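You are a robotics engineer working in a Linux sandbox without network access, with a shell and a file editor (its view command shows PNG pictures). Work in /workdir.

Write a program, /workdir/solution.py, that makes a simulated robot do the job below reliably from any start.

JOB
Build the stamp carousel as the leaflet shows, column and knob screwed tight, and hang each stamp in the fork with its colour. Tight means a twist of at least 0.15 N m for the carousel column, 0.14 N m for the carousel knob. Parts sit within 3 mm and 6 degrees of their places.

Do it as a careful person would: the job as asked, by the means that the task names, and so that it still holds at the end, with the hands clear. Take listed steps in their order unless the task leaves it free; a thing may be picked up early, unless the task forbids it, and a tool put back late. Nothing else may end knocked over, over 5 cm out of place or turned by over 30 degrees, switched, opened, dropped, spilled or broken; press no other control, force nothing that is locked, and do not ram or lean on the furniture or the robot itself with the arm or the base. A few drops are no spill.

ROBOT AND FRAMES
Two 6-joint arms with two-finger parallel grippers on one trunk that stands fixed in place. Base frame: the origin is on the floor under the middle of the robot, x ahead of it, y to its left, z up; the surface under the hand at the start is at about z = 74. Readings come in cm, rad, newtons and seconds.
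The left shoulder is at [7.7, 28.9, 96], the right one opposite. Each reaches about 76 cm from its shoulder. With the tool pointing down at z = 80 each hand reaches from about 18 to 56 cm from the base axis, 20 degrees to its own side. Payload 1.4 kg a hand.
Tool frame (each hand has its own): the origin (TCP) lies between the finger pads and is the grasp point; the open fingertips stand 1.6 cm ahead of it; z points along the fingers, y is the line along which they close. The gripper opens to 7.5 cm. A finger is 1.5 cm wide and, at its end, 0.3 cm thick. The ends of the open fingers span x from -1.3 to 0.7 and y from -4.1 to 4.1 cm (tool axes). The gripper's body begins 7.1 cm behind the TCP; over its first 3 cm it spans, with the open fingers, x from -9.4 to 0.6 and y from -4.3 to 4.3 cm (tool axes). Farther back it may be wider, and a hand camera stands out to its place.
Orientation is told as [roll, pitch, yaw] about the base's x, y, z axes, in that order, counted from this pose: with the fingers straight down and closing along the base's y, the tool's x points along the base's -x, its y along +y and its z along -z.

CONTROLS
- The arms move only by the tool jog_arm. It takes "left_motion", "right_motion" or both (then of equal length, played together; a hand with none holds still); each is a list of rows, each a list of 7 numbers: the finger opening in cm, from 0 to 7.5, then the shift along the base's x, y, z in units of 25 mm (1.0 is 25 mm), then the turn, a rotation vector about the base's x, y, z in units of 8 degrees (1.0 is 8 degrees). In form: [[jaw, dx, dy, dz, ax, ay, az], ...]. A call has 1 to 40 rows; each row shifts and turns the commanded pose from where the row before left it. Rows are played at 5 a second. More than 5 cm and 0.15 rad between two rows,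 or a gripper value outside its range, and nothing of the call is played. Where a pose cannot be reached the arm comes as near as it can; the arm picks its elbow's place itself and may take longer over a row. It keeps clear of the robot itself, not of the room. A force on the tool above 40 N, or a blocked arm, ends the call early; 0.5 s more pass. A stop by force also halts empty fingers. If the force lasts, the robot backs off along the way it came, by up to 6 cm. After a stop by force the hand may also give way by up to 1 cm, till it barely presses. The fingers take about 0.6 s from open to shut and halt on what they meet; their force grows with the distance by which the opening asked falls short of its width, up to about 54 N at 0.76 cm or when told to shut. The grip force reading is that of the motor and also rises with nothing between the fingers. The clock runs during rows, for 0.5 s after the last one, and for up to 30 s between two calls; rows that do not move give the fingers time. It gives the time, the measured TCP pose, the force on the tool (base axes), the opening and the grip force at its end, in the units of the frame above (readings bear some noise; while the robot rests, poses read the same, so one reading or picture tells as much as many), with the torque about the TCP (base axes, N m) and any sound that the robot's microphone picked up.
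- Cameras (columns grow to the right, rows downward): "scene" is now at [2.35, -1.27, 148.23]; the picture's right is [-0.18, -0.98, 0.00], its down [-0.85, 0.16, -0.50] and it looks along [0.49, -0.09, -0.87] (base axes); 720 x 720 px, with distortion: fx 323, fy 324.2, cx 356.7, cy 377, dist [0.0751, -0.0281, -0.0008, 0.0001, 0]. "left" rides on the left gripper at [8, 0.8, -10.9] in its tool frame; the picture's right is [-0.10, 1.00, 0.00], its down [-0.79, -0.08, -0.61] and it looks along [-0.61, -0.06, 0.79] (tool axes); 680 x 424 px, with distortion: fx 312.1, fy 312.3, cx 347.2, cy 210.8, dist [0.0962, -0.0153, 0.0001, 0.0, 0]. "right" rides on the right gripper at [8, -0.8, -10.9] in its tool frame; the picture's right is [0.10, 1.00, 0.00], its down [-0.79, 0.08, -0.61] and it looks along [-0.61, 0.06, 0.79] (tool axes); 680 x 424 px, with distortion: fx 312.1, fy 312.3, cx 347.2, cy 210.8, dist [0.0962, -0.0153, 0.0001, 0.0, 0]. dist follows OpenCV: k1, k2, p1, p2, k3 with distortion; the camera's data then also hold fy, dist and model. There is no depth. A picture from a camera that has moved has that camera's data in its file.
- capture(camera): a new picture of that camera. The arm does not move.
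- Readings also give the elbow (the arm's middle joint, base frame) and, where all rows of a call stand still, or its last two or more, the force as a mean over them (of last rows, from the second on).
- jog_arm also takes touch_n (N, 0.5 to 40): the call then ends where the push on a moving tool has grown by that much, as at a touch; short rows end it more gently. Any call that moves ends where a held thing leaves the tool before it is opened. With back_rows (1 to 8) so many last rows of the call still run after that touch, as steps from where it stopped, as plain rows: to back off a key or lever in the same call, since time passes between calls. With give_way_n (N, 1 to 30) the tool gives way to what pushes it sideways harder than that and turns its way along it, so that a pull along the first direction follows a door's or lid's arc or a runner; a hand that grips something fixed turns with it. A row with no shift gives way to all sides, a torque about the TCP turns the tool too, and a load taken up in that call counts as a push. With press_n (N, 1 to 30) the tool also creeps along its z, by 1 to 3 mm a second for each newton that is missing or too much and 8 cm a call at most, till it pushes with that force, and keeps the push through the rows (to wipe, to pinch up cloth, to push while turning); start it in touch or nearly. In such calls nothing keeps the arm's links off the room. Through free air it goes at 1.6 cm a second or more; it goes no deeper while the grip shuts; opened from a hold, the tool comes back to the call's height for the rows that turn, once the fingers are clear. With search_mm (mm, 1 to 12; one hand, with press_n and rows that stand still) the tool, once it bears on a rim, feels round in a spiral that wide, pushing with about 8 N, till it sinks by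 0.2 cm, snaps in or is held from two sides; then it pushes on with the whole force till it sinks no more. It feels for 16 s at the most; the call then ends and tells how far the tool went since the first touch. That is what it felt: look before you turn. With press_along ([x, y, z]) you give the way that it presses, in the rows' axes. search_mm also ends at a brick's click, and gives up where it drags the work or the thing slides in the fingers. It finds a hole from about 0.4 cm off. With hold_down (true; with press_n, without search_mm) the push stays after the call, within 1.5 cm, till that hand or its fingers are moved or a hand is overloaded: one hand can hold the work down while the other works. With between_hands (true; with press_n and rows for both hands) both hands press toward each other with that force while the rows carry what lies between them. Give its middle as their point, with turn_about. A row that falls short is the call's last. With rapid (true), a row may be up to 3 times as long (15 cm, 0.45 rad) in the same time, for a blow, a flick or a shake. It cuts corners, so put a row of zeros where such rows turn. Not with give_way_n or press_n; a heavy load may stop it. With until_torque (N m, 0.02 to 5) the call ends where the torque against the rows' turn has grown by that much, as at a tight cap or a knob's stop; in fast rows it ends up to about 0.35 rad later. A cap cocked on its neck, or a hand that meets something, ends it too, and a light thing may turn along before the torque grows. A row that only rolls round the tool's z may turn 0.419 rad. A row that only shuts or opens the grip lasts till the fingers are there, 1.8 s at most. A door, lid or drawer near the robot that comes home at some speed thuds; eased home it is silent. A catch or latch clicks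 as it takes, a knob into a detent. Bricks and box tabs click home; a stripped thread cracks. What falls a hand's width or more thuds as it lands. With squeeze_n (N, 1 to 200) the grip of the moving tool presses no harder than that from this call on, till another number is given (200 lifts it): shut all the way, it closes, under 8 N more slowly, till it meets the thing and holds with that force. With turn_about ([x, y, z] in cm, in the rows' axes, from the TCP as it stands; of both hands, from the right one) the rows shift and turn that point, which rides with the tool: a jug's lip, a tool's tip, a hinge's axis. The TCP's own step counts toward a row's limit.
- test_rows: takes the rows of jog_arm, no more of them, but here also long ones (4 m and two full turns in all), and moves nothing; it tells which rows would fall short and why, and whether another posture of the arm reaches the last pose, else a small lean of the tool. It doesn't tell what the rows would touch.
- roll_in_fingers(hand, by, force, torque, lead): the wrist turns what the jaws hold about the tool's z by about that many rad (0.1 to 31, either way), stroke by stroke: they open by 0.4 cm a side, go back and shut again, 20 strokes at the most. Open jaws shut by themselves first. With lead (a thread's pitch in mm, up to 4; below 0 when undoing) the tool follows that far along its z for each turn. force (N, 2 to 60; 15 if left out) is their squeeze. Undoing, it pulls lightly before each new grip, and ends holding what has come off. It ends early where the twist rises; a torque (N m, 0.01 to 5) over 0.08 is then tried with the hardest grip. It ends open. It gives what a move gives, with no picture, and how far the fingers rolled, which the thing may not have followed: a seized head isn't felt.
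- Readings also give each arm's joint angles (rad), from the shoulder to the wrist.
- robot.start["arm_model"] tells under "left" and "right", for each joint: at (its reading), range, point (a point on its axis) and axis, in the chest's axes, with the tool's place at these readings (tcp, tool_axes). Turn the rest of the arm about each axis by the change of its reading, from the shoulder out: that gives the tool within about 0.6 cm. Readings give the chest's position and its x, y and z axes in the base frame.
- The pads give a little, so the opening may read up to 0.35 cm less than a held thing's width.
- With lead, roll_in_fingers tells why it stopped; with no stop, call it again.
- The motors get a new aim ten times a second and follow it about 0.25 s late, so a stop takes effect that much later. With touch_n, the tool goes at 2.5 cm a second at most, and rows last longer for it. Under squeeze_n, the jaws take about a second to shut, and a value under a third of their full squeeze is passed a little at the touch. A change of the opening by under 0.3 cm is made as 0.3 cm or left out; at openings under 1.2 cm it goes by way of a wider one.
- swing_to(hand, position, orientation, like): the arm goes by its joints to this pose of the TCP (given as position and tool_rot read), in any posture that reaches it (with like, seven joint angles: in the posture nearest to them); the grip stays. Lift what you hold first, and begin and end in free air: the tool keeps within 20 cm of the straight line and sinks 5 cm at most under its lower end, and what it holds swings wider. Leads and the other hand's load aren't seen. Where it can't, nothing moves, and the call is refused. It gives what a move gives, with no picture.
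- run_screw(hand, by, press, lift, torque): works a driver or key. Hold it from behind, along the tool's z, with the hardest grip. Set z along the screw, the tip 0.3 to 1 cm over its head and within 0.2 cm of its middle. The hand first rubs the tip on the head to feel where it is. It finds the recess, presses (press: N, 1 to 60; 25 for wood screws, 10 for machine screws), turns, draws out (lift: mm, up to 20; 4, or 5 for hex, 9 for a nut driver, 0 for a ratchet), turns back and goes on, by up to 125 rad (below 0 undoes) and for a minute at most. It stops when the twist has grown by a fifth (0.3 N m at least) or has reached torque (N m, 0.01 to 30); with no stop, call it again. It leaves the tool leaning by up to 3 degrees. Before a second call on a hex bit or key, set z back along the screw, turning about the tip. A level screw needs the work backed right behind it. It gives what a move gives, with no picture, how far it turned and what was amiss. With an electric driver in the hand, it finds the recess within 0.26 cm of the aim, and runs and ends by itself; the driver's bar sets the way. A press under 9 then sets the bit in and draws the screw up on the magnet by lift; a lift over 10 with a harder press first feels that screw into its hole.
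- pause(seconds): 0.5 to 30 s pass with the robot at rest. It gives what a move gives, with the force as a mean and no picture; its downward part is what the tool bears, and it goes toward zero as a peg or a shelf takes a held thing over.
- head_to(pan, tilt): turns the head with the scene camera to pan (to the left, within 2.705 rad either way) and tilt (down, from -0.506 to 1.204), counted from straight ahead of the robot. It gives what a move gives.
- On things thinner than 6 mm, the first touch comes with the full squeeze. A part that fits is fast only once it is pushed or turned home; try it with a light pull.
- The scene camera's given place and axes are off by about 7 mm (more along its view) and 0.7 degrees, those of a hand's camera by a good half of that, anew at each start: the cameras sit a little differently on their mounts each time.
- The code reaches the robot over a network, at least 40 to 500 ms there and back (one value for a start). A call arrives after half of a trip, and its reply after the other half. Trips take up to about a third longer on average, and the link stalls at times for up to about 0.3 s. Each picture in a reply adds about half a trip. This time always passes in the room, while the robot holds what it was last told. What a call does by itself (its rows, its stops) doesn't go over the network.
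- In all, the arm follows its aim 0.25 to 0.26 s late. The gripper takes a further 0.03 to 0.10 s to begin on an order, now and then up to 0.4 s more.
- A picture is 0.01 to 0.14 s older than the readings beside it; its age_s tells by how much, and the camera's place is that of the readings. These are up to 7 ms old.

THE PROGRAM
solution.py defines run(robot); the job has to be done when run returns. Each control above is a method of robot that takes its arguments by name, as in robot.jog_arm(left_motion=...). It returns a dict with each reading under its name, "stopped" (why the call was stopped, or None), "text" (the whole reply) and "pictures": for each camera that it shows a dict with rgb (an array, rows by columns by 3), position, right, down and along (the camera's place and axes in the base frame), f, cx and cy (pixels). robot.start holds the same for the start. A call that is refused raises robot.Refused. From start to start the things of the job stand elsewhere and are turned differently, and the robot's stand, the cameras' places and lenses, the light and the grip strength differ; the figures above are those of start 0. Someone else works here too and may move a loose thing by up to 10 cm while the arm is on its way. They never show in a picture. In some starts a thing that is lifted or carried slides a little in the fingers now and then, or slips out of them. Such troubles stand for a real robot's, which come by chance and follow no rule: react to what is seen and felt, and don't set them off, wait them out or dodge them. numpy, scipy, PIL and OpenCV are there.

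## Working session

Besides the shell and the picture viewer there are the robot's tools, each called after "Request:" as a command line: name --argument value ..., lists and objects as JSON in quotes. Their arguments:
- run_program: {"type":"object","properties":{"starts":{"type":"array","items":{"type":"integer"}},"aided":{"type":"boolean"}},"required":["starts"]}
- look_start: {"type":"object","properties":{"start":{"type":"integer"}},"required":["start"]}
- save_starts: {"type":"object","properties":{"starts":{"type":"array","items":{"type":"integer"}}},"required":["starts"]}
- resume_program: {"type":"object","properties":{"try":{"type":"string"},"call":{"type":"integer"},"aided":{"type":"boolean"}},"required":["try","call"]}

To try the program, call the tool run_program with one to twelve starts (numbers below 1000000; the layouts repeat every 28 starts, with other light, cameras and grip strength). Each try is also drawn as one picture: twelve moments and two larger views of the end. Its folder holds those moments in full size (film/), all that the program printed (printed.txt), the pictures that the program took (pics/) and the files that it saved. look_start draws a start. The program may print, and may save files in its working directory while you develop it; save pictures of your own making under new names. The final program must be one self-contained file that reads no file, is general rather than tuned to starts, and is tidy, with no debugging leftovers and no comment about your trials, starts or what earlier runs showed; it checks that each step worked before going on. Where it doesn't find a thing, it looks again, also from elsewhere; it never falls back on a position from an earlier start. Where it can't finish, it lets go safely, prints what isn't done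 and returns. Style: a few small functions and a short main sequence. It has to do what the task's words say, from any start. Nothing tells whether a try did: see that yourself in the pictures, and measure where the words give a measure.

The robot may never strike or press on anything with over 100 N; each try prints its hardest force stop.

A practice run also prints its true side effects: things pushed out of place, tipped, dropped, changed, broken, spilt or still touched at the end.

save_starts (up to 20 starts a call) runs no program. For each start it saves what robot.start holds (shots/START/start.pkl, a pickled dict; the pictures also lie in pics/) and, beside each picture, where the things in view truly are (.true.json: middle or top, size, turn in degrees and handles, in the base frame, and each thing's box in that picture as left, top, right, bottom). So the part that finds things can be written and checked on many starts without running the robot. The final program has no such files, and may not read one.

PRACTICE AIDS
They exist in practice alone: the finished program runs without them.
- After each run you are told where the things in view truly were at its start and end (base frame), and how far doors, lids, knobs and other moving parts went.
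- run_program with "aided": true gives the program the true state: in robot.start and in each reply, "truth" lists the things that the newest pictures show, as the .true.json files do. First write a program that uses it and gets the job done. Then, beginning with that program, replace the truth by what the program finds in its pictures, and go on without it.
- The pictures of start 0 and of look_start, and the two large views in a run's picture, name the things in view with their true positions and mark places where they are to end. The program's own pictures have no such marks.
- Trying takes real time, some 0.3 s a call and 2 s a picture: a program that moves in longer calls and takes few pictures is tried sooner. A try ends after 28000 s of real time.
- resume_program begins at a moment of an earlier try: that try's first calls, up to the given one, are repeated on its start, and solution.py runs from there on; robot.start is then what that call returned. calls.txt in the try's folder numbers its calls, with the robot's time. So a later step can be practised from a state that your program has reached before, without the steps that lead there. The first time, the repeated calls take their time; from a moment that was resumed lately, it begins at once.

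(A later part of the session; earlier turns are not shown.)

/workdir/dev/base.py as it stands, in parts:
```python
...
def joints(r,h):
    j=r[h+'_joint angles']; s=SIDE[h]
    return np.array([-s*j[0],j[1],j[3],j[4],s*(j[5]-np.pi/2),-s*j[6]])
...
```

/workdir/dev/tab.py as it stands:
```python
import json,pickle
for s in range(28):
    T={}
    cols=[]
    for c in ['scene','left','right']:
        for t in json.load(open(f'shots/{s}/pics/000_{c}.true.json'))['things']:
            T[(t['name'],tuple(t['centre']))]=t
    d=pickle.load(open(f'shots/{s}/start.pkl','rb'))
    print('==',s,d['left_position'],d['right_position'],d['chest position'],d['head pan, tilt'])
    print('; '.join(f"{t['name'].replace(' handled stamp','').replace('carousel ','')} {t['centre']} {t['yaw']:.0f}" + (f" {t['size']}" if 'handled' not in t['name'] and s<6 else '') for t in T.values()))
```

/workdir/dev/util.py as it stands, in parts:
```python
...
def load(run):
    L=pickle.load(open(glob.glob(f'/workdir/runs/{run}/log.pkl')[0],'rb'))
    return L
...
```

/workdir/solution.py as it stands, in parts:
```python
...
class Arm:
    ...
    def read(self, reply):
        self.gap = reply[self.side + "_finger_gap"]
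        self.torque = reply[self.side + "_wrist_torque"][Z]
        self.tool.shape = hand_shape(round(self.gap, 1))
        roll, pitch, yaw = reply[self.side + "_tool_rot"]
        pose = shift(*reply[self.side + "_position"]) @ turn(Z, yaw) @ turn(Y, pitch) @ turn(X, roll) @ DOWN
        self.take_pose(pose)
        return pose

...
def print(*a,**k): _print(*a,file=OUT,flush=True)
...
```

```bash
cd /workdir; ls dev; cat dev/dbg.py; cat dev/build.sh
```

```text
D.pkl
D1.pkl
D2.2.pkl
base.py
build.sh
cal1.py
cal2.py
cal3.py
cal4.pkl
cal4.py
cal5.py
cal6.py
cal7.py
cal7_1.pkl
cal7_2.2.pkl
cal8.py
cams4.pkl
col.py
dbg.py
det.py
det2.py
det3.py
det4.py
det5.py
det6.py
det7.py
dims.py
ed.py
ev.py
fing.py
fing2.py
fing3.py
fr.py
hv.py
kin0.py
kp.py
kp2.py
lf.py
lg.py
mont.py
mount.pkl
mounts.pkl
mv.py
ov0.py
pl.py
pl2.py
plot.py
sol.py
st.py
state.py
sv.py
sy.py
t2.py
t3.py
t4.py
tab.py
tq.py
util.py
vis.py
vw.py
x1.py
x2.py
x3.py
x4.py
z1.py
zoom.py


# ================================================================ DEBUG
import pickle, time, traceback
np.set_printoptions(precision=2, suppress=True, linewidth=170)
LOG=[]; DBG={}; SNAP=('set_foot','screw_on','slip_on','hang')
class Spy:
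    def __init__(s,robot):
        s._r=robot; s.start=robot.start; s.Refused=robot.Refused; s.t=0; s.n=0; s.rec('start',{},robot.start)
    def rec(s,name,k,r):
        e=dict(r); e['pictures']={c:dict(p,rgb=cv2.imencode('.png',p['rgb'])[1]) for c,p in (r.get('pictures') or {}).items()}
        LOG.append(dict(name=name,args=k,reply=e)); s.t=r.get('time_s',s.t); DBG['t']=s.t; DBG['n']=len(LOG)-1
        if r.get('stopped'): say('STOPPED',r['stopped'])
        x=r['text'].split('head pan, tilt')[-1].split('\n',1)[1:] if 'head pan' in r['text'] and name!='start' else ''
        if x and not r.get('stopped'): say('TEXT',x[0][:200])
    def __getattr__(s,name):
        def f(**k): r=getattr(s._r,name)(**k); s.rec(name,k,r); return r
        return f
OUT=open('say.txt','w'); _print=print
def print(*a,**k): _print(*a,file=OUT,flush=True)
def say(*a): print('[%d %.0fs]'%(DBG.get('n',0),DBG.get('t',0)),*a,flush=True)
def short(n): return {'first collar':'c1','second collar':'c2'}.get(n,n.split()[0])
def wrap(cls,name,after):
    old=getattr(cls,name)
    def f(self,*a,**k): r=old(self,*a,**k); after(self,r,*a,**k); return r
    setattr(cls,name,f)
def _track(b,fit,node,pic):
    if fit.shown: DBG.setdefault('fits',[]).append((short(node.name or 'hand'),round(float(fit.quality),2),round(float(fit.shown),1)))
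def _look(b,seen,arm,wanted=(),*a,**k):
    cam=arm.camera if arm else b.head; e=[e for e in LOG if e['name']=='capture'][-1]
    e['est']=dict(cam=cam.pose,fits=DBG.pop('fits',[]),wanted=[t.name for t in wanted],things={n:(t.pose,bool(t.parent)) for n,t in b.things.items() if t.shape},arms={a.side:([l.pose for l in a.links],a.tool.pose,a.gap) for a in b.arms})
def _search(b,r,thing,pic,*a,**k): DBG.setdefault('fits',[]).append(('SEARCH',short(thing.name),r))
def _drive(a,r,path,*x,**k): LOG[-1]['drive']=(a.side,np.array(path)[-1],a.q,a.bias.copy(),np.array(path)[-2:])
def _steer(a,r,path,*x,**k): LOG[-1]['steer']=(a.side,path,a.q,a.bias.copy())
wrap(Bench,'track',_track); wrap(Bench,'look',_look); wrap(Bench,'search',_search); wrap(Arm,'drive',_drive); wrap(Arm,'steer',_steer)
def snap():
    b=DBG.get('bench')
    if b is None: return
    N=b.belief.nodes
    LOG[-1]['snap']=pickle.dumps(dict(cov=b.belief.cov,nodes=[(N.index(n.parent) if n.parent else None,n.given,n.error,bool(n.shape),getattr(n,'credit',0)) for n in N],arms=[{k:getattr(a,k) for k in('aim','bias','q','jaw','load','gap')} for a in b.arms]))
def restore(robot):
    import base64,zlib
    S,pics=pickle.loads(zlib.decompress(base64.b64decode(STATE))); S=pickle.loads(S)
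    robot.start=dict(robot.pause(seconds=.5),pictures=pics); b=Bench(robot); N=b.belief.nodes; b.belief.cov=S['cov']
    for n,(p,g,e,sh,c) in zip(N,S['nodes']):
        n.parent=None if p is None else N[p]; n.given=g; n.error=e
        if isinstance(n,Thing): n.shape=n.kind.shape if sh else None; n.credit=c
    for a,d in zip(b.arms,S['arms']): a.__dict__.update(d)
    return b
wrap(Bench,'__init__',lambda b,r,*a: DBG.update(bench=b))
def trace(name):
    old=globals()[name]
    def f(*a,**k):
        d=[short(x.name) if isinstance(x,Thing) else x.side for x in a if isinstance(x,(Thing,Arm))]; say('>',name,*d); name in SNAP and snap()
        try: return old(*a,**k)
        except Setback as e: say('!',name,*d,e); name in SNAP and _print(DBG['n'],*d,str(e)[:60]); raise
    globals()[name]=f
for _n in 'set_foot screw_on slip_on hang set_down'.split():
    if _n in globals(): trace(_n)
_hunt=Bench.hunt
def _h(b,t): say('> hunt',t.name); return _hunt(b,t)
Bench.hunt=_h
_run=run
def run(robot):
    t=time.time(); c=time.process_time()
    try: _run(Spy(robot))
    except Exception: print(traceback.format_exc()); _print(DBG['n'],traceback.format_exc()[-200:])
    snap(); pickle.dump(LOG,open('log.pkl','wb')); say('real',int(time.time()-t),'cpu',int(time.process_time()-c),'pics',sum(e['name']=='capture' for e in LOG))
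def tr(*names):
    e=[e for e in LOG if e['name']=='capture'][-1]; return ' '.join('%s %s y%d t%d'%(n,t['centre'],t['yaw'],t['tilt']) for n in names for t in e['reply'].get('truth',[]) if n in t['name'])
#!/bin/sh
cd /workdir; cat src/a_geo.py src/b_see.py src/c_arm.py src/d_bench.py src/e_job.py > dev/sol.py
if [ "$1" = final ]; then cp dev/sol.py solution.py; else cat dev/sol.py $1 dev/dbg.py > solution.py; fi
python3 -c "import ast;ast.parse(open('/workdir/solution.py').read())"; wc -l dev/sol.py
```

```bash
cd /workdir/dev; cat util.py; echo ------; cat sy.py; echo ------; cat ed.py; echo -----; cat vw.py; echo -----; cat mv.py; echo ----; cat lg.py; echo ----; cat ev.py; echo ---; cat tq.py
```

```text
import sys,pickle,json,glob,time; sys.path.insert(0,'/workdir/dev')
from sol import *
import sol
np.set_printoptions(precision=2,suppress=True,linewidth=190)
K=catalogue(); sol.catalogue=lambda: K
def key(n):
    if 'leaflet' in n: return 'leaflet'
    if 'collar' in n: return 'collar'
    if 'handled' in n: return n.split()[0]+' stamp'
    for k in('board','foot','wheel','column','knob'):
        if k in n: return k
def truth(s,cams=('scene','left','right')):
    T={}
    for c in cams:
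        d=json.load(open(f'/workdir/shots/{s}/pics/000_{c}.true.json'))
        for t in (d if isinstance(d,list) else d['things']): T[t['name']+str(t['centre'][0])]=t
    return list(T.values())
MID={'board':.3,'foot':1.7,'wheel':1.1,'column':6.8,'knob':1.0,'collar':.6,'stamp':3.2}
def centre(name,pose): return apply(pose,[[8,0,13.3] if name=='leaflet' else [0,0,MID[name.split()[-1]]]])[0]
def overlay(pic,nodes,k=1):
    im=cv2.resize((pic.rgb[:,:,::-1]**.8*255).astype(np.uint8),None,fx=k,fy=k,interpolation=cv2.INTER_CUBIC)
    for n in nodes:
        if not n.shape: continue
        P=pic.outline(n,n.shape,n.pose)[0][:,0] if isinstance(n,Thing) or n is pic.camera.parent else n.shape.skin
        for u in pic.project(n.pose,P):
            if pic.inside(u): cv2.circle(im,(int((u[0]+.5)*k),int((u[1]+.5)*k)),0 if k<2 else 1,(0,255,0) if isinstance(n,Thing) else (0,0,255),-1)
    return im
class Still:
    def __init__(s,n): s.start=pickle.load(open(f'/workdir/shots/{n}/start.pkl','rb'))
    def capture(s,camera): return s.start
def load(run):
    L=pickle.load(open(glob.glob(f'/workdir/runs/{run}/log.pkl')[0],'rb'))
    return L
def dec(r): return dict(r,pictures={c:dict(p,rgb=cv2.imdecode(p['rgb'],1)) for c,p in r['pictures'].items()})
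class Tape:
    def __init__(s,L): s.L=L; s.start=dec(L[0]['reply']); s.i=0
    def seek(s,b,i):
        s.i=i; r=[e['reply'] for e in s.L[:i] if 'left_position' in e['reply']][-1]
        for a in b.arms: a.read(r)
        return {'left':b.left,'right':b.right,'scene':None}[s.L[i]['args']['camera']]
    def capture(s,camera): return dec(s.L[s.i]['reply'])
def errors(b,T,tol=1.0):
    out=[];E={}
    for n,th in b.things.items():
        c=[t for t in T if key(t['name'])==(n if 'collar' not in n else 'collar')]
        if not th.shape: out.append(n.split()[0]+':MISS'); continue
        if not c: continue
        t=min(c,key=lambda t:norm(centre(n,th.pose)-t['centre']))
        dy=(np.degrees(np.arctan2(th.pose[1,0],th.pose[0,0]))-t['yaw']+45)%90-45 if 'stamp' in n and t['tilt']<40 else (np.degrees(np.arctan2(th.pose[1,0],th.pose[0,0]))-t['yaw']+180)%360-180 if n=='wheel' else 0
        E[n]=(centre(n,th.pose)-t['centre']+[0,0,.9*(n=='board')],np.degrees(tilt(th.pose))-t['tilt'],dy)
    m=np.median([e[0] for e in E.values()],0)*[1,1,0]
    for n,(e,dt,dy) in E.items():
        if norm(e-m)>tol*(1+2*(n=='leaflet')) or abs(dt)>10 or abs(dy)>10: out.append(f'{n.split()[0]}:{norm(e-m):.1f}/{dt:.0f}/{dy:.0f}')
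    return ' '.join(out)
def revive(L,i):
    S=pickle.loads(L[i]['snap']); b=Bench(Tape(L)); N=b.belief.nodes; b.belief.cov=S['cov']
    for n,(p,g,e,sh,c) in zip(N,S['nodes']):
        n.parent=None if p is None else N[p]; n.given=g; n.error=e
        if isinstance(n,Thing): n.shape=n.kind.shape if sh else None; n.credit=c
    for a,d in zip(b.arms,S['arms']): a.__dict__.update(d)
    return b
------
# sy.py run... : compact trace
import sys,re
for r in sys.argv[1:]:
    o=[]
    for l in open(f'/workdir/runs/{r}/say.txt'):
        m=re.match(r'\[(\d+) \d+s\] (\S+) (.*)',l)
        if m and m[2] in '>!': 
            t=m[3].replace('set_foot ','').replace('screw_on ','').replace('slip_on ','').replace('hang ','').replace(' stamp','').replace("it doesn't sit in the fingers as it should",'NOSIT').replace("it isn't where it was",'GONE')
            t=re.sub(r'stopped in row \d+ \(\w+ hand\): the ','',t)[:34]
            o.append(m[1]+m[2]+t)
        elif m and m[2]=='TEXT' and 'stops so' not in m[3][:9]: o.append(m[1]+' '+m[3][:50])
        elif l.startswith('NOT') or l.startswith('Not'): o.append(l.strip())
    print(r,'; '.join(o))
------
def sub(f,a,b,c=1):
    f='/workdir/src/'+F[f]; s=open(f).read(); assert s.count(a)>=1,(f,a); open(f,'w').write(s.replace(a,b,c))
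def between(f,a,b,new):
    f='/workdir/src/'+F[f]; s=open(f).read(); i=s.index(a); j=s.index(b,i+1) if b else len(s); open(f,'w').write(s[:i]+new+s[j:])
F=dict(a='a_geo.py',b='b_see.py',c='c_arm.py',d='d_bench.py',e='e_job.py')
-----
# vw.py run cols size idx[:thing[:span]] ... : pictures with the program's estimates drawn in
from util import *
L=load(sys.argv[1]); cols=int(sys.argv[2]); S=int(sys.argv[3]); b=Bench(Still(0)); ims=[]
for a in sys.argv[4:]:
    a=a.split(':'); e=L[int(a[0])]; c=e['args']['camera']; est=e['est']; b.head.given=est['cam']
    for arm in b.arms:
        for l in arm.links: l.shape=None
        arm.tool.parent=None; arm.tool.given=est['arms'][arm.side][1]; arm.tool.shape=hand_shape(round(est['arms'][arm.side][2],1)); arm.camera.given=inv(arm.tool.given)@est['cam']
    for n,t in b.things.items():
        t.shape=t.kind.shape if n in est['things'] else None
        if t.shape: t.given=est['things'][n][0]
    cam={'scene':b.head,'left':b.left.camera,'right':b.right.camera}[c]
    pic=Picture(dec(e['reply'])['pictures'][c],cam)
    if len(a)>1:
        t=[t for n,t in b.things.items() if a[1] in n][0]; span=float(a[2]) if len(a)>2 else 8; p=[[0,0,float(a[3])]] if len(a)>3 else [t.shape.ball[0]]
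        u=pic.project(t.pose,p)[0]; k=S/(span*pic.focal[0]/norm(apply(t.pose,p)[0]-cam.pose[:3,3]))
    else: u=pic.size/2; k=S/pic.size[0]
    H=S if len(a)>1 or any(':' in x for x in sys.argv[4:]) else S*424//680
    M=np.array([[k,0,S/2-u[0]*k],[0,k,H/2-u[1]*k]])
    im=(cv2.warpAffine(pic.rgb,M,(S,H),flags=cv2.INTER_CUBIC)[:,:,::-1].clip(0,1)**.75*255).astype(np.uint8).copy()
    for t in list(b.things.values())+([cam.parent] if cam.parent else []):
        if t.shape:
            for v in pic.project(t.pose,pic.outline(t,t.shape,t.pose)[0][:,0]): cv2.circle(im,tuple((M@[*v,1]).round().astype(int).tolist()),0 if k<2 else 1,(0,255,0) if t.name else (0,0,255),-1)
    cv2.putText(im,a[0]+' '+c,(2,12),0,.45,(0,0,255)); ims.append(im)
while len(ims)%cols: ims.append(ims[0]*0)
cv2.imwrite('/workdir/view/a.png',np.vstack([np.hstack(ims[i:i+cols]) for i in range(0,len(ims),cols)]))
-----
# mv.py cols size run/idx[:thing[:span[:z]]] ... : like vw.py across runs (run = NNN_S)
import sys,subprocess,cv2,numpy as np,itertools
cols,S=int(sys.argv[1]),int(sys.argv[2]); ims=[]
for run,g in itertools.groupby(sys.argv[3:],key=lambda a:a.split('/')[0]):
    g=[a.split('/')[1] for a in g]; n,s=run.split('_')
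    subprocess.run(['python3','vw.py',f'{int(n):03d}_start{s}',str(len(g)),str(S)]+g); im=cv2.imread('/workdir/view/a.png')
    for k in range(len(g)):
        t=im[:,k*S:(k+1)*S].copy(); cv2.putText(t,run,(2,26),0,.45,(0,0,255)); ims.append(t)
H=max(i.shape[0] for i in ims); ims=[np.pad(i,((0,H-i.shape[0]),(0,0),(0,0))) for i in ims]
while len(ims)%cols: ims.append(ims[0]*0)
cv2.imwrite('/workdir/view/a.png',np.vstack([np.hstack(ims[i:i+cols]) for i in range(0,len(ims),cols)]))
----
# lg.py run [from [to]] : one line per call
from util import *
L=load(sys.argv[1]); a=int(sys.argv[2]) if len(sys.argv)>2 else 0; b=int(sys.argv[3]) if len(sys.argv)>3 else len(L)
only=sys.argv[4] if len(sys.argv)>4 else ''
for i in range(len(L))[a:b]:
    e=L[i]; r=e['reply']
    if e['name']=='capture':
        if only=='m': continue
        s=''
        if 'est' in e:
            s=' '.join('%s:%s'%(f[0][:4],'%.2f/%.1f'%f[1:] if f[0]!='SEARCH' else '%s=%d'%f[1:]) for f in e['est']['fits']).replace('0.','.')
        if only not in('','l','m'):
            s=' '.join(x for x in s.split() if any(o[:4] in x or o=='collar' and x[0]=='c' and x[1] in '12' for o in only.split(',')))
            for o in only.split(','):
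                for n,(P,_) in e.get('est',{}).get('things',{}).items():
                    c=[t for t in r.get('truth',[]) if key(t['name'])==key(n.replace('stamp','handled'))]
                    if o in n and c:
                        t=min(c,key=lambda t:norm(centre(n,P)-t['centre'])); s+=' |%s %s t%d e%s t%.0f'%(n[:3],str(t['centre']).replace(' ',''),t['tilt'],str((centre(n,P)-t['centre']).round(2).tolist()).replace(' ','').replace('0.','.'),np.degrees(tilt(P)))
                        if n=='wheel' or 'stamp' in n: s+=' y%d/%d'%(t['yaw'],(np.degrees(np.arctan2(P[1,0],P[0,0]))-t['yaw']+45)%90-45)
        print(i,'LOOK',e['args']['camera'][0],s)
    elif 'left_position' in r and only!='l':
        sd='left' if 'left_motion' in e['args'] or e['args'].get('hand')=='left' else 'right'; rows=e['args'].get(sd+'_motion',[])
        x=''
        if 'steer' in e: x=' qerr %s'%np.degrees(e['steer'][2]-e['steer'][1][-1]).round(1)
        print(i,'%.0fs'%r['time_s'],sd[0],len(rows),'%.1f,%.1f,%.1f'%tuple(r[sd+'_position']),'g%.1f'%r[sd+'_finger_gap'],'F%d,%d,%d'%tuple(np.round(r[sd+'_ft_force'])),'T%.2f'%r[sd+'_wrist_torque'][2],x if only=='m' else '',r.get('stopped') or '',r.get('sound') or '')
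----
# ev.py run... : things that moved while not believed held, and slides in the fingers (aided runs)
from util import *
for run in sys.argv[1:]:
    L=load(run); last={}; out=[]; held={}
    for i,e in enumerate(L):
        if 'est' not in e: continue
        off=np.median([centre(n,e['est']['things'][n][0])-t['centre'] for t in e['reply'].get('truth',[]) for n in [key(t['name'])] if n in e['est']['things'] and n not in('board','leaflet')] or [[0,0,0]],0)
        for n,(P,par) in e['est']['things'].items():
            c=[t for t in e['reply'].get('truth',[]) if key(t['name'])==key(n.replace('stamp','handled'))]
            if not c or n in('board','leaflet') or 'collar' in n and len(c)<2: continue
            t=min(c,key=lambda t:norm(centre(n,P)-t['centre'])); p=np.array(t['centre'])
            d={s:(inv(a[1])@[*p+off,1])[:3] for s,a in e['est']['arms'].items()}; s=min(d,key=lambda s:norm(d[s])); near=norm(d[s])<7 and e['est']['arms'][s][2]<3.1
            if n in last:
                j,p0,near0,d0=last[n]
                if not near and not near0 and norm(p-p0)>1 and p0[2]<83: out.append(f'{n.split()[0]} moved {norm(p-p0):.0f} @{j}-{i}')
                if near and near0 and norm(d[s]-d0)>.35: out.append(f'{n.split()[0]} slid {(d[s]-d0).round(1)} @{j}-{i}')
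            last[n]=(i,p,near,d[s])
    print(run,'; '.join(out))
---
# tq.py run... : the last strokes of each screwing
from util import *
import re
for run in sys.argv[1:]:
    L=load(run); S=[(int(a),n) for a,n in re.findall(r'\[(\d+) \d+s\] > (?:screw_on|slip_on|hang) (\w+)',open(f'/workdir/runs/{run}/say.txt').read())]+[(len(L),'')]
    for (a,n),(b,_) in zip(S,S[1:]):
        if n not in('column','knob'): continue
        o=[]; sq=0; k=0
        for i in range(a,b):
            e=L[i]; r=e['reply']; sq=e['args'].get('squeeze_n',sq) if e['args'].get('right_motion',[[1]])[0][0]==0 else sq
            if 'drive' in e and e['steer'][0]=='right' and e['args']['right_motion'][0][0]==0 and sq<200: o.append('%d:%.2f/%d'%(sq,r['right_wrist_torque'][2],r['right_ft_force'][2])); k+=1
            if 'truth' in r and e['args'].get('camera')=='left':
                Y_={key(t['name']):t['yaw'] for t in r['truth']}
                if 'foot' in Y_ and n in Y_: o.append('[f%d %d]'%(Y_['foot'],(Y_[n]-Y_['foot' if n=='column' else 'column'])%360))
        print(run[4:],n,k,' '.join(o[-9:]).replace('0.','.'))
```

```bash
cd /workdir; ls runs | tail -30; ls runs/019_start4; du -sh runs; df -h . | tail -1; free -g | head -2
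```

```text
008_start3
009_start1
009_start10
009_start16
009_start2
009_start20
009_start3
009_start4
009_start5
010_start0
010_start5
011_start0
012_start0
013_start0
014_start0
015_start0
015_start5
016_start5
017_start0
018_start0
019_start0
019_start1
019_start2
019_start3
019_start4
019_start5
019_start6
019_start7
019_start8
019_start9
calls.txt
film
film.png
log.pkl
pics
printed.txt
say.txt
solution.py
2.1G	runs
/dev/vda        252G  3.7G   78G   5% /
               total        used        free      shared  buff/cache   available
Mem:               3           0           3           0           0           3
```

View /workdir/start0/pics/000_scene.png

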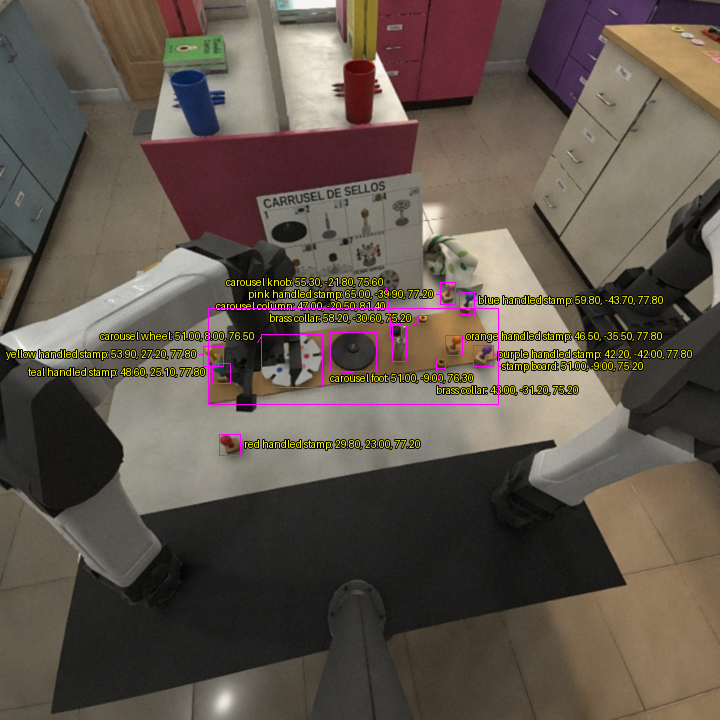

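```bash
cd /workdir/dev; python3 sy.py 019_start{0,4} | cut -c1-1800; python3 tab.py | head -40 | cut -c1-220
```

```text
019_start0 13>foot; 20>set_down right foot; 29>column; 130>c1; 165>wheel; 208>c2; 236>knob; 366>red; 380!red force on the tool passed its l; 381>set_down left red; 384!set_down left red force on the too; 385>set_down left red; 395>red; 408!red held thing left the tool; the ; 413>red; 440>orange; 460!orange NOSIT; 465>orange; 476!orange NOSIT; 482>orange; 491!orange NOSIT; 496>orange; 512>yellow; 535>green; 555>teal; 576>blue; 591!blue NOSIT; 592>set_down right blue; 597 heard: thud, thud; 602>blue; 604!blue GONE; 607>hunt blue; 648>hunt blue; NOT DONE blue stamp; 689>purple; 691!purple GONE; 694>hunt purple; 735>hunt purple; 776>hunt purple; NOT DONE purple stamp; 817>pink; 820!pink GONE; 823>hunt pink; 826>pink; 829!pink GONE; 832>hunt pink; 835>pink; 838!pink GONE; 841>hunt pink; 844>pink; 847!pink GONE; NOT DONE pink stamp
019_start4 13>foot; 21>set_down left foot; 30>column; 148>c1; 175>wheel; 207>c2; 241>knob; 254>set_down right knob; 254!set_down right knob it sits badly ; 254!knob it sits badly in the fingersTraceback (most recent call last):
  File "/workdir/dev/tab.py", line 6, in <module>
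    for t in json.load(open(f'shots/{s}/pics/000_{c}.true.json'))['things']:
                       ~~~~^^^^^^^^^^^^^^^^^^^^^^^^^^^^^^^^^^^^^
FileNotFoundError: [Errno 2] No such file or directory: 'shots/0/pics/000_scene.true.json'
```

View /workdir/runs/019_start4/film.png

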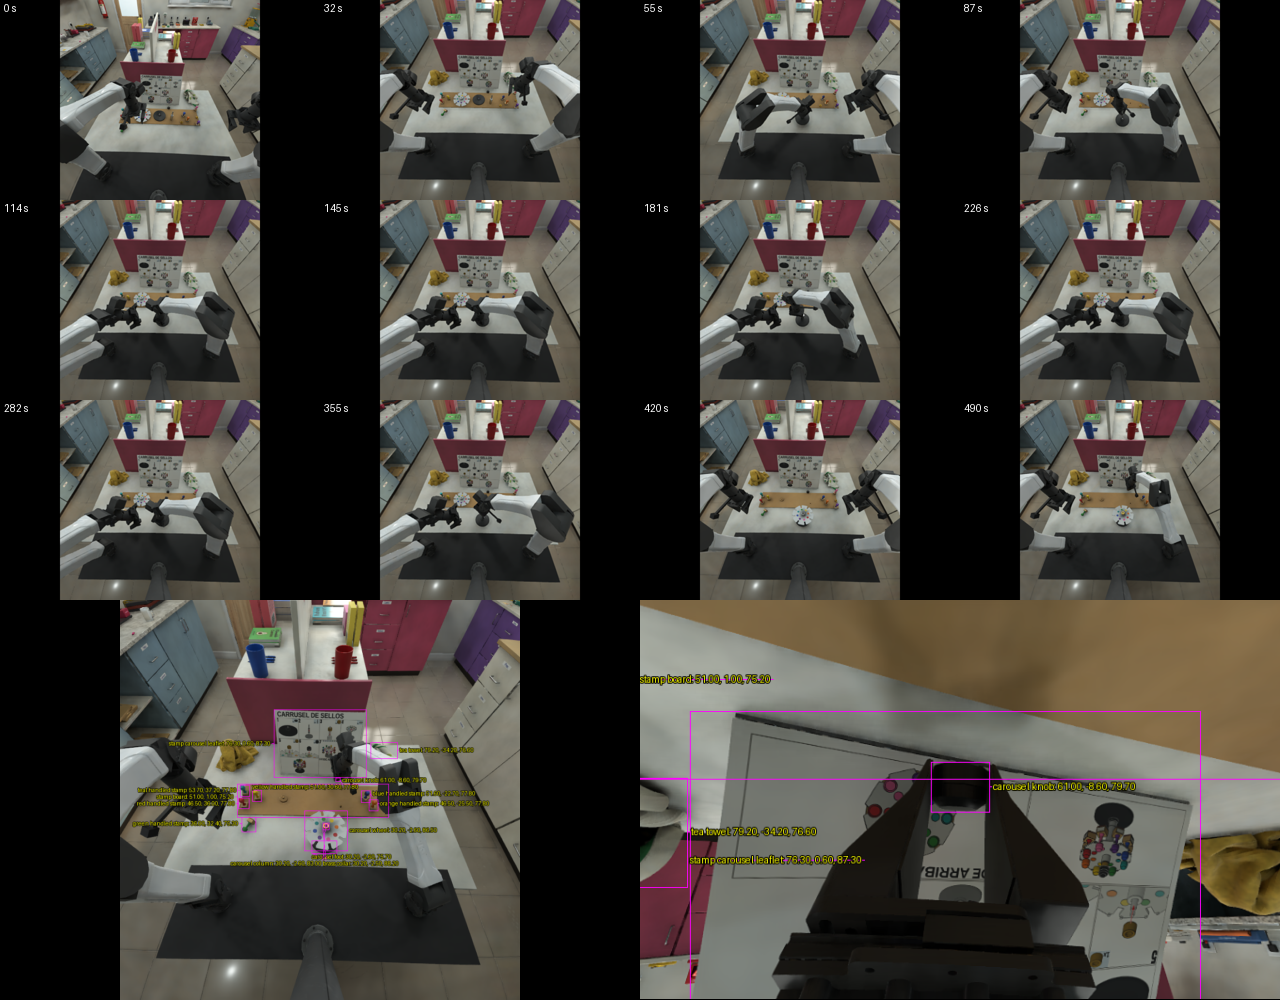

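```bash
cd /workdir; grep -l swing_to runs/*/solution.py | head; cd dev; cat > oor.py <<'E'
from util import *
for run in sys.argv[1:]:
    L=load(run)
    for i,e in enumerate(L):
        t=e['reply']['text']
        if 'out of reach' in t and i:
            sd='left' if 'left_motion' in e['args'] else 'right'; r=e['reply']
            k=t.index('out of reach')
            print(run,i,sd,len(e['args'][sd+'_motion']),r[sd+'_position'],r[sd+'_tool_rot'],np.round(r[sd+'_joint angles'],2),t[max(0,k-50):k+90].replace('\n',' '))
E
python3 oor.py 019_start{0,1,2,3,5,6,7,8,9} | cut -c1-330 | head -20
```

```text
runs/014_start0/solution.py
019_start0 374 left 32 [1.48, -2.0, 94.07] [-0.146, 0.08, -2.141] [ 1.72  0.49  0.    1.4   1.39  1.47 -0.43] -0.428] left_elbow: [3.92, 15.8, 119.3] left hand out of reach, approached as far as the arm can: row 18 (row 18: the arm would meet the rob
019_start0 377 left 28 [1.48, -1.92, 94.12] [-0.148, 0.082, -2.147] [ 1.72  0.49  0.    1.4   1.4   1.47 -0.43] -0.431] left_elbow: [3.92, 15.8, 119.3] left hand out of reach, approached as far as the arm can: row 1 (row 1: the arm would meet the robot
019_start0 380 left 9 [21.24, 2.04, 87.03] [0.025, -0.101, -1.003] [1.08 0.33 0.   1.87 0.84 1.6  0.08] .075] left_elbow: [11.02, 20.7, 121.01] left hand out of reach, approached as far as the arm can: row 5 (row 5: the arm would meet the robot
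019_start0 382 left 16 [18.54, 17.75, 88.51] [0.038, -0.113, -0.845] [ 0.82 -0.25  0.    2.41  0.86  1.61 -0.03] -0.028] left_elbow: [2.9, 33.28, 121.6] left hand out of reach, approached as far as the arm can: row 6 (row 6: the arm would meet the robot
019_start0 593 right 18 [22.81, -18.39, 90.97] [0.045, -0.424, 0.658] [ 0.55 -0.48  0.    2.48  0.72  1.48 -0.1 ] 8] right_elbow: [-2.6, -35.29, 119.49] right hand out of reach, approached as far as the arm can: row 10 (row 10: the arm would meet the rob
019_start0 595 right 36 [21.19, -17.13, 92.31] [0.045, -0.426, 0.731] [ 0.65 -0.51  0.    2.44  0.79  1.49 -0.07] 7] right_elbow: [-2.71, -36.7, 119.01] right hand out of reach, approached as far as the arm can: row 22 (row 22: the arm would meet the rob
019_start0 598 right 11 [9.1, -5.87, 113.89] [0.072, -0.487, 1.388] [ 1.4  -0.19  0.    1.36  1.49  1.5   0.  ] 5] right_elbow: [5.51, -33.11, 121.91] right hand out of reach, approached as far as the arm can: row 3 (row 3: joint 4 at its end (1 is at 
019_start0 600 right 17 [8.7, -5.18, 114.12] [0.071, -0.471, 1.41] [ 1.42 -0.15  0.    1.31  1.52  1.5   0.  ] 005] right_elbow: [5.7, -32.01, 122.1] right hand out of reach, approached as far as the arm can: row 1 (row 1: joint 4 at its end (1 is at 
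019_start0 603 right 24 [5.33, 0.12, 116.29] [0.04, -0.536, 1.613] [ 1.56  0.03  0.    1.05  1.53  1.5  -0.04] 4] right_elbow: [5.99, -27.09, 122.41] right hand out of reach, approached as far as the arm can: row 2 (row 2: joint 4 at its end (1 is at 
019_start0 605 right 29 [5.12, 0.21, 116.69] [0.031, -0.552, 1.639] [ 1.57  0.04  0.    1.03  1.53  1.5  -0.06] 8] right_elbow: [5.99, -27.09, 122.41] right hand out of reach, approached as far as the arm can: row 1 (row 1: joint 4 at its end (1 is at 
019_start0 608 right 29 [4.2, 1.87, 117.32] [0.007, -0.577, 1.714] [ 1.61  0.09  0.    0.95  1.53  1.51 -0.09] 91] right_elbow: [5.8, -25.51, 122.31] right hand out of reach, approached as far as the arm can: row 1 (row 1: joint 4 at its end (1 is at 
019_start0 611 right 30 [3.71, 2.73, 117.86] [-0.01, -0.599, 1.755] [ 1.62  0.12  0.    0.89  1.53  1.51 -0.11] .11] right_elbow: [5.69, -24.8, 122.2] right hand out of reach, approached as far as the arm can: row 1 (row 1: joint 4 at its end (1 is at 
019_start0 614 right 31 [3.26, 3.65, 118.26] [-0.028, -0.616, 1.796] [ 1.64  0.16  0.    0.84  1.53  1.51 -0.13] 29] right_elbow: [5.61, -23.89, 122.1] right hand out of reach, approached as far as the arm can: row 1 (row 1: joint 4 at its end (1 is at 
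019_start0 619 right 30 [3.17, 4.27, 118.53] [-0.045, -0.628, 1.829] [ 1.64  0.18  0.    0.8   1.53  1.5  -0.15] .152] right_elbow: [5.5, -23.3, 122.0] right hand out of reach, approached as far as the arm can: row 1 (row 1: joint 4 at its end (1 is at 
019_start0 622 right 34 [3.05, 4.29, 118.54] [-0.048, -0.63, 1.838] [ 1.64  0.18  0.    0.8   1.53  1.5  -0.16] .157] right_elbow: [5.5, -23.3, 122.0] right hand out of reach, approached as far as the arm can: row 1 (row 1: joint 4 at its end (1 is at 
019_start0 627 right 28 [2.68, 4.75, 118.7] [-0.054, -0.637, 1.855] [ 1.66  0.2   0.    0.78  1.53  1.51 -0.16] 61] right_elbow: [5.41, -22.8, 121.91] right hand out of reach, approached as far as the arm can: row 1 (row 1: the arm would meet the robot
019_start0 630 right 32 [2.67, 4.77, 118.75] [-0.056, -0.639, 1.857] [ 1.66  0.2   0.    0.77  1.53  1.51 -0.16] 61] right_elbow: [5.41, -22.8, 121.91] right hand out of reach, approached as far as the arm can: row 1 (row 1: the arm would meet the robot
019_start0 635 right 29 [2.63, 4.79, 118.75] [-0.056, -0.64, 1.86] [ 1.66  0.2   0.    0.77  1.53  1.5  -0.16] 62] right_elbow: [5.41, -22.8, 121.91] right hand out of reach, approached as far as the arm can: row 1 (row 1: the arm would meet the robot
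019_start0 638 right 30 [2.63, 4.8, 118.76] [-0.056, -0.64, 1.86] [ 1.66  0.2   0.    0.77  1.53  1.5  -0.16] 62] right_elbow: [5.41, -22.8, 121.91] right hand out of reach, approached as far as the arm can: row 1 (row 1: the arm would meet the robot
019_start0 643 right 36 [2.59, 4.81, 118.78] [-0.058, -0.642, 1.862] [ 1.66  0.2   0.    0.77  1.53  1.5  -0.16] 64] right_elbow: [5.41, -22.8, 121.91] right hand out of reach, approached as far as the arm can: row 1 (row 1: the arm would meet the robotTraceback (most recent call last):
  File "/workdir/dev/oor.py", line 9, in <module>
    print(run,i,sd,len(e['args'][sd+'_motion']),r[sd+'_position'],r[sd+'_tool_rot'],np.round(r[sd+'_joint angles'],2),t[max(0,k-50):k+90].replace('\n',' '))
    ~~~~~^^^^^^^^^^^^^^^^^^^^^^^^^^^^^^^^^^^^^^^^^^^^^^^^^^^^^^^^^^^^^^^^^^^^^^^^^^^^^^^^^^^^^^^^^^^^^^^^^^^^^^^^^^^^^^^^^^^^^^^^^^^^^^^^^^^^^^^^^^^^^^^^^^^
BrokenPipeError: [Errno 32] Broken pipe
```

```bash
cd /workdir; grep -n -B8 -A8 swing_to runs/014_start0/solution.py | head -50; grep -n -i -A3 "swing" runs/014_start0/printed.txt | head -20 | cut -c1-300; cd dev; python3 - <<'E'
from util import *
L=load('014_start0')
for i,e in enumerate(L):
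    if e['name']=='swing_to':
        for j in range(i-1,min(i+3,len(L))):
            r=L[j]['reply']; print(j,L[j]['name'],str(L[j]['args'])[:200],r.get('time_s'),r.get('right_position'),r.get('right_tool_rot'))
E
```

```text
1127-        ok=swivel(arm,foot.pose,over(col,foot,place_on(col,foot)[Z]),1); foot.loosen(NUDGE); col.loosen(SLIP)
1128-        bench.look(o); say('stroke',place_on(col,foot),tr('column','foot'),arm.torque)
1129-        t=arm.torque; regrip(arm,col,foot)
1130-        if t>.14: break
1131-    for sq,ld in((15,-2),(22,-2),(30,-2),(200,-2),(200,-15),(200,-28)):
1132-        arm.play([arm.aim]*2,squeeze_n=sq); arm.load=ld
1133-        x=by(arm,col,foot,35); foot.loosen(NUDGE); bench.look(o); say(sq,ld,*x,tr('column','foot'))
1134-    arm.load=0; arm.steer(arm.q[None]); arm.grip(5); r=LOG[-1]['reply']
1135:    r=robot.swing_to(hand='right',position=r['right_position'],orientation=r['right_tool_rot']); print(r['text'])
1136-
1137-
1138-# ================================================================ DEBUG
1139-import pickle, time, traceback
1140-np.set_printoptions(precision=2, suppress=True, linewidth=170)
1141-LOG=[]; DBG={}; SNAP=('fetch',)
1142-class Spy:
1143-    def __init__(s,robot):
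58 jog_arm {'right_motion': [[5.0, 0.0, 0.0, 0.0, 7.574118355824029e-18, -2.0594093390017958e-17, -1.899211978656803e-16], [5.0, 0.0, 0.0, 0.0, 7.574118355824029e-18, -2.0594093390017958e-17, -1.899211978656803e 363.3 [27.8, -3.26, 83.53] [0.005, -0.04, -0.464]
59 swing_to {'hand': 'right', 'position': [27.8, -3.26, 83.53], 'orientation': [0.005, -0.04, -0.464]} 364.3 [27.85, -3.23, 83.54] [0.007, -0.04, -0.466]
```

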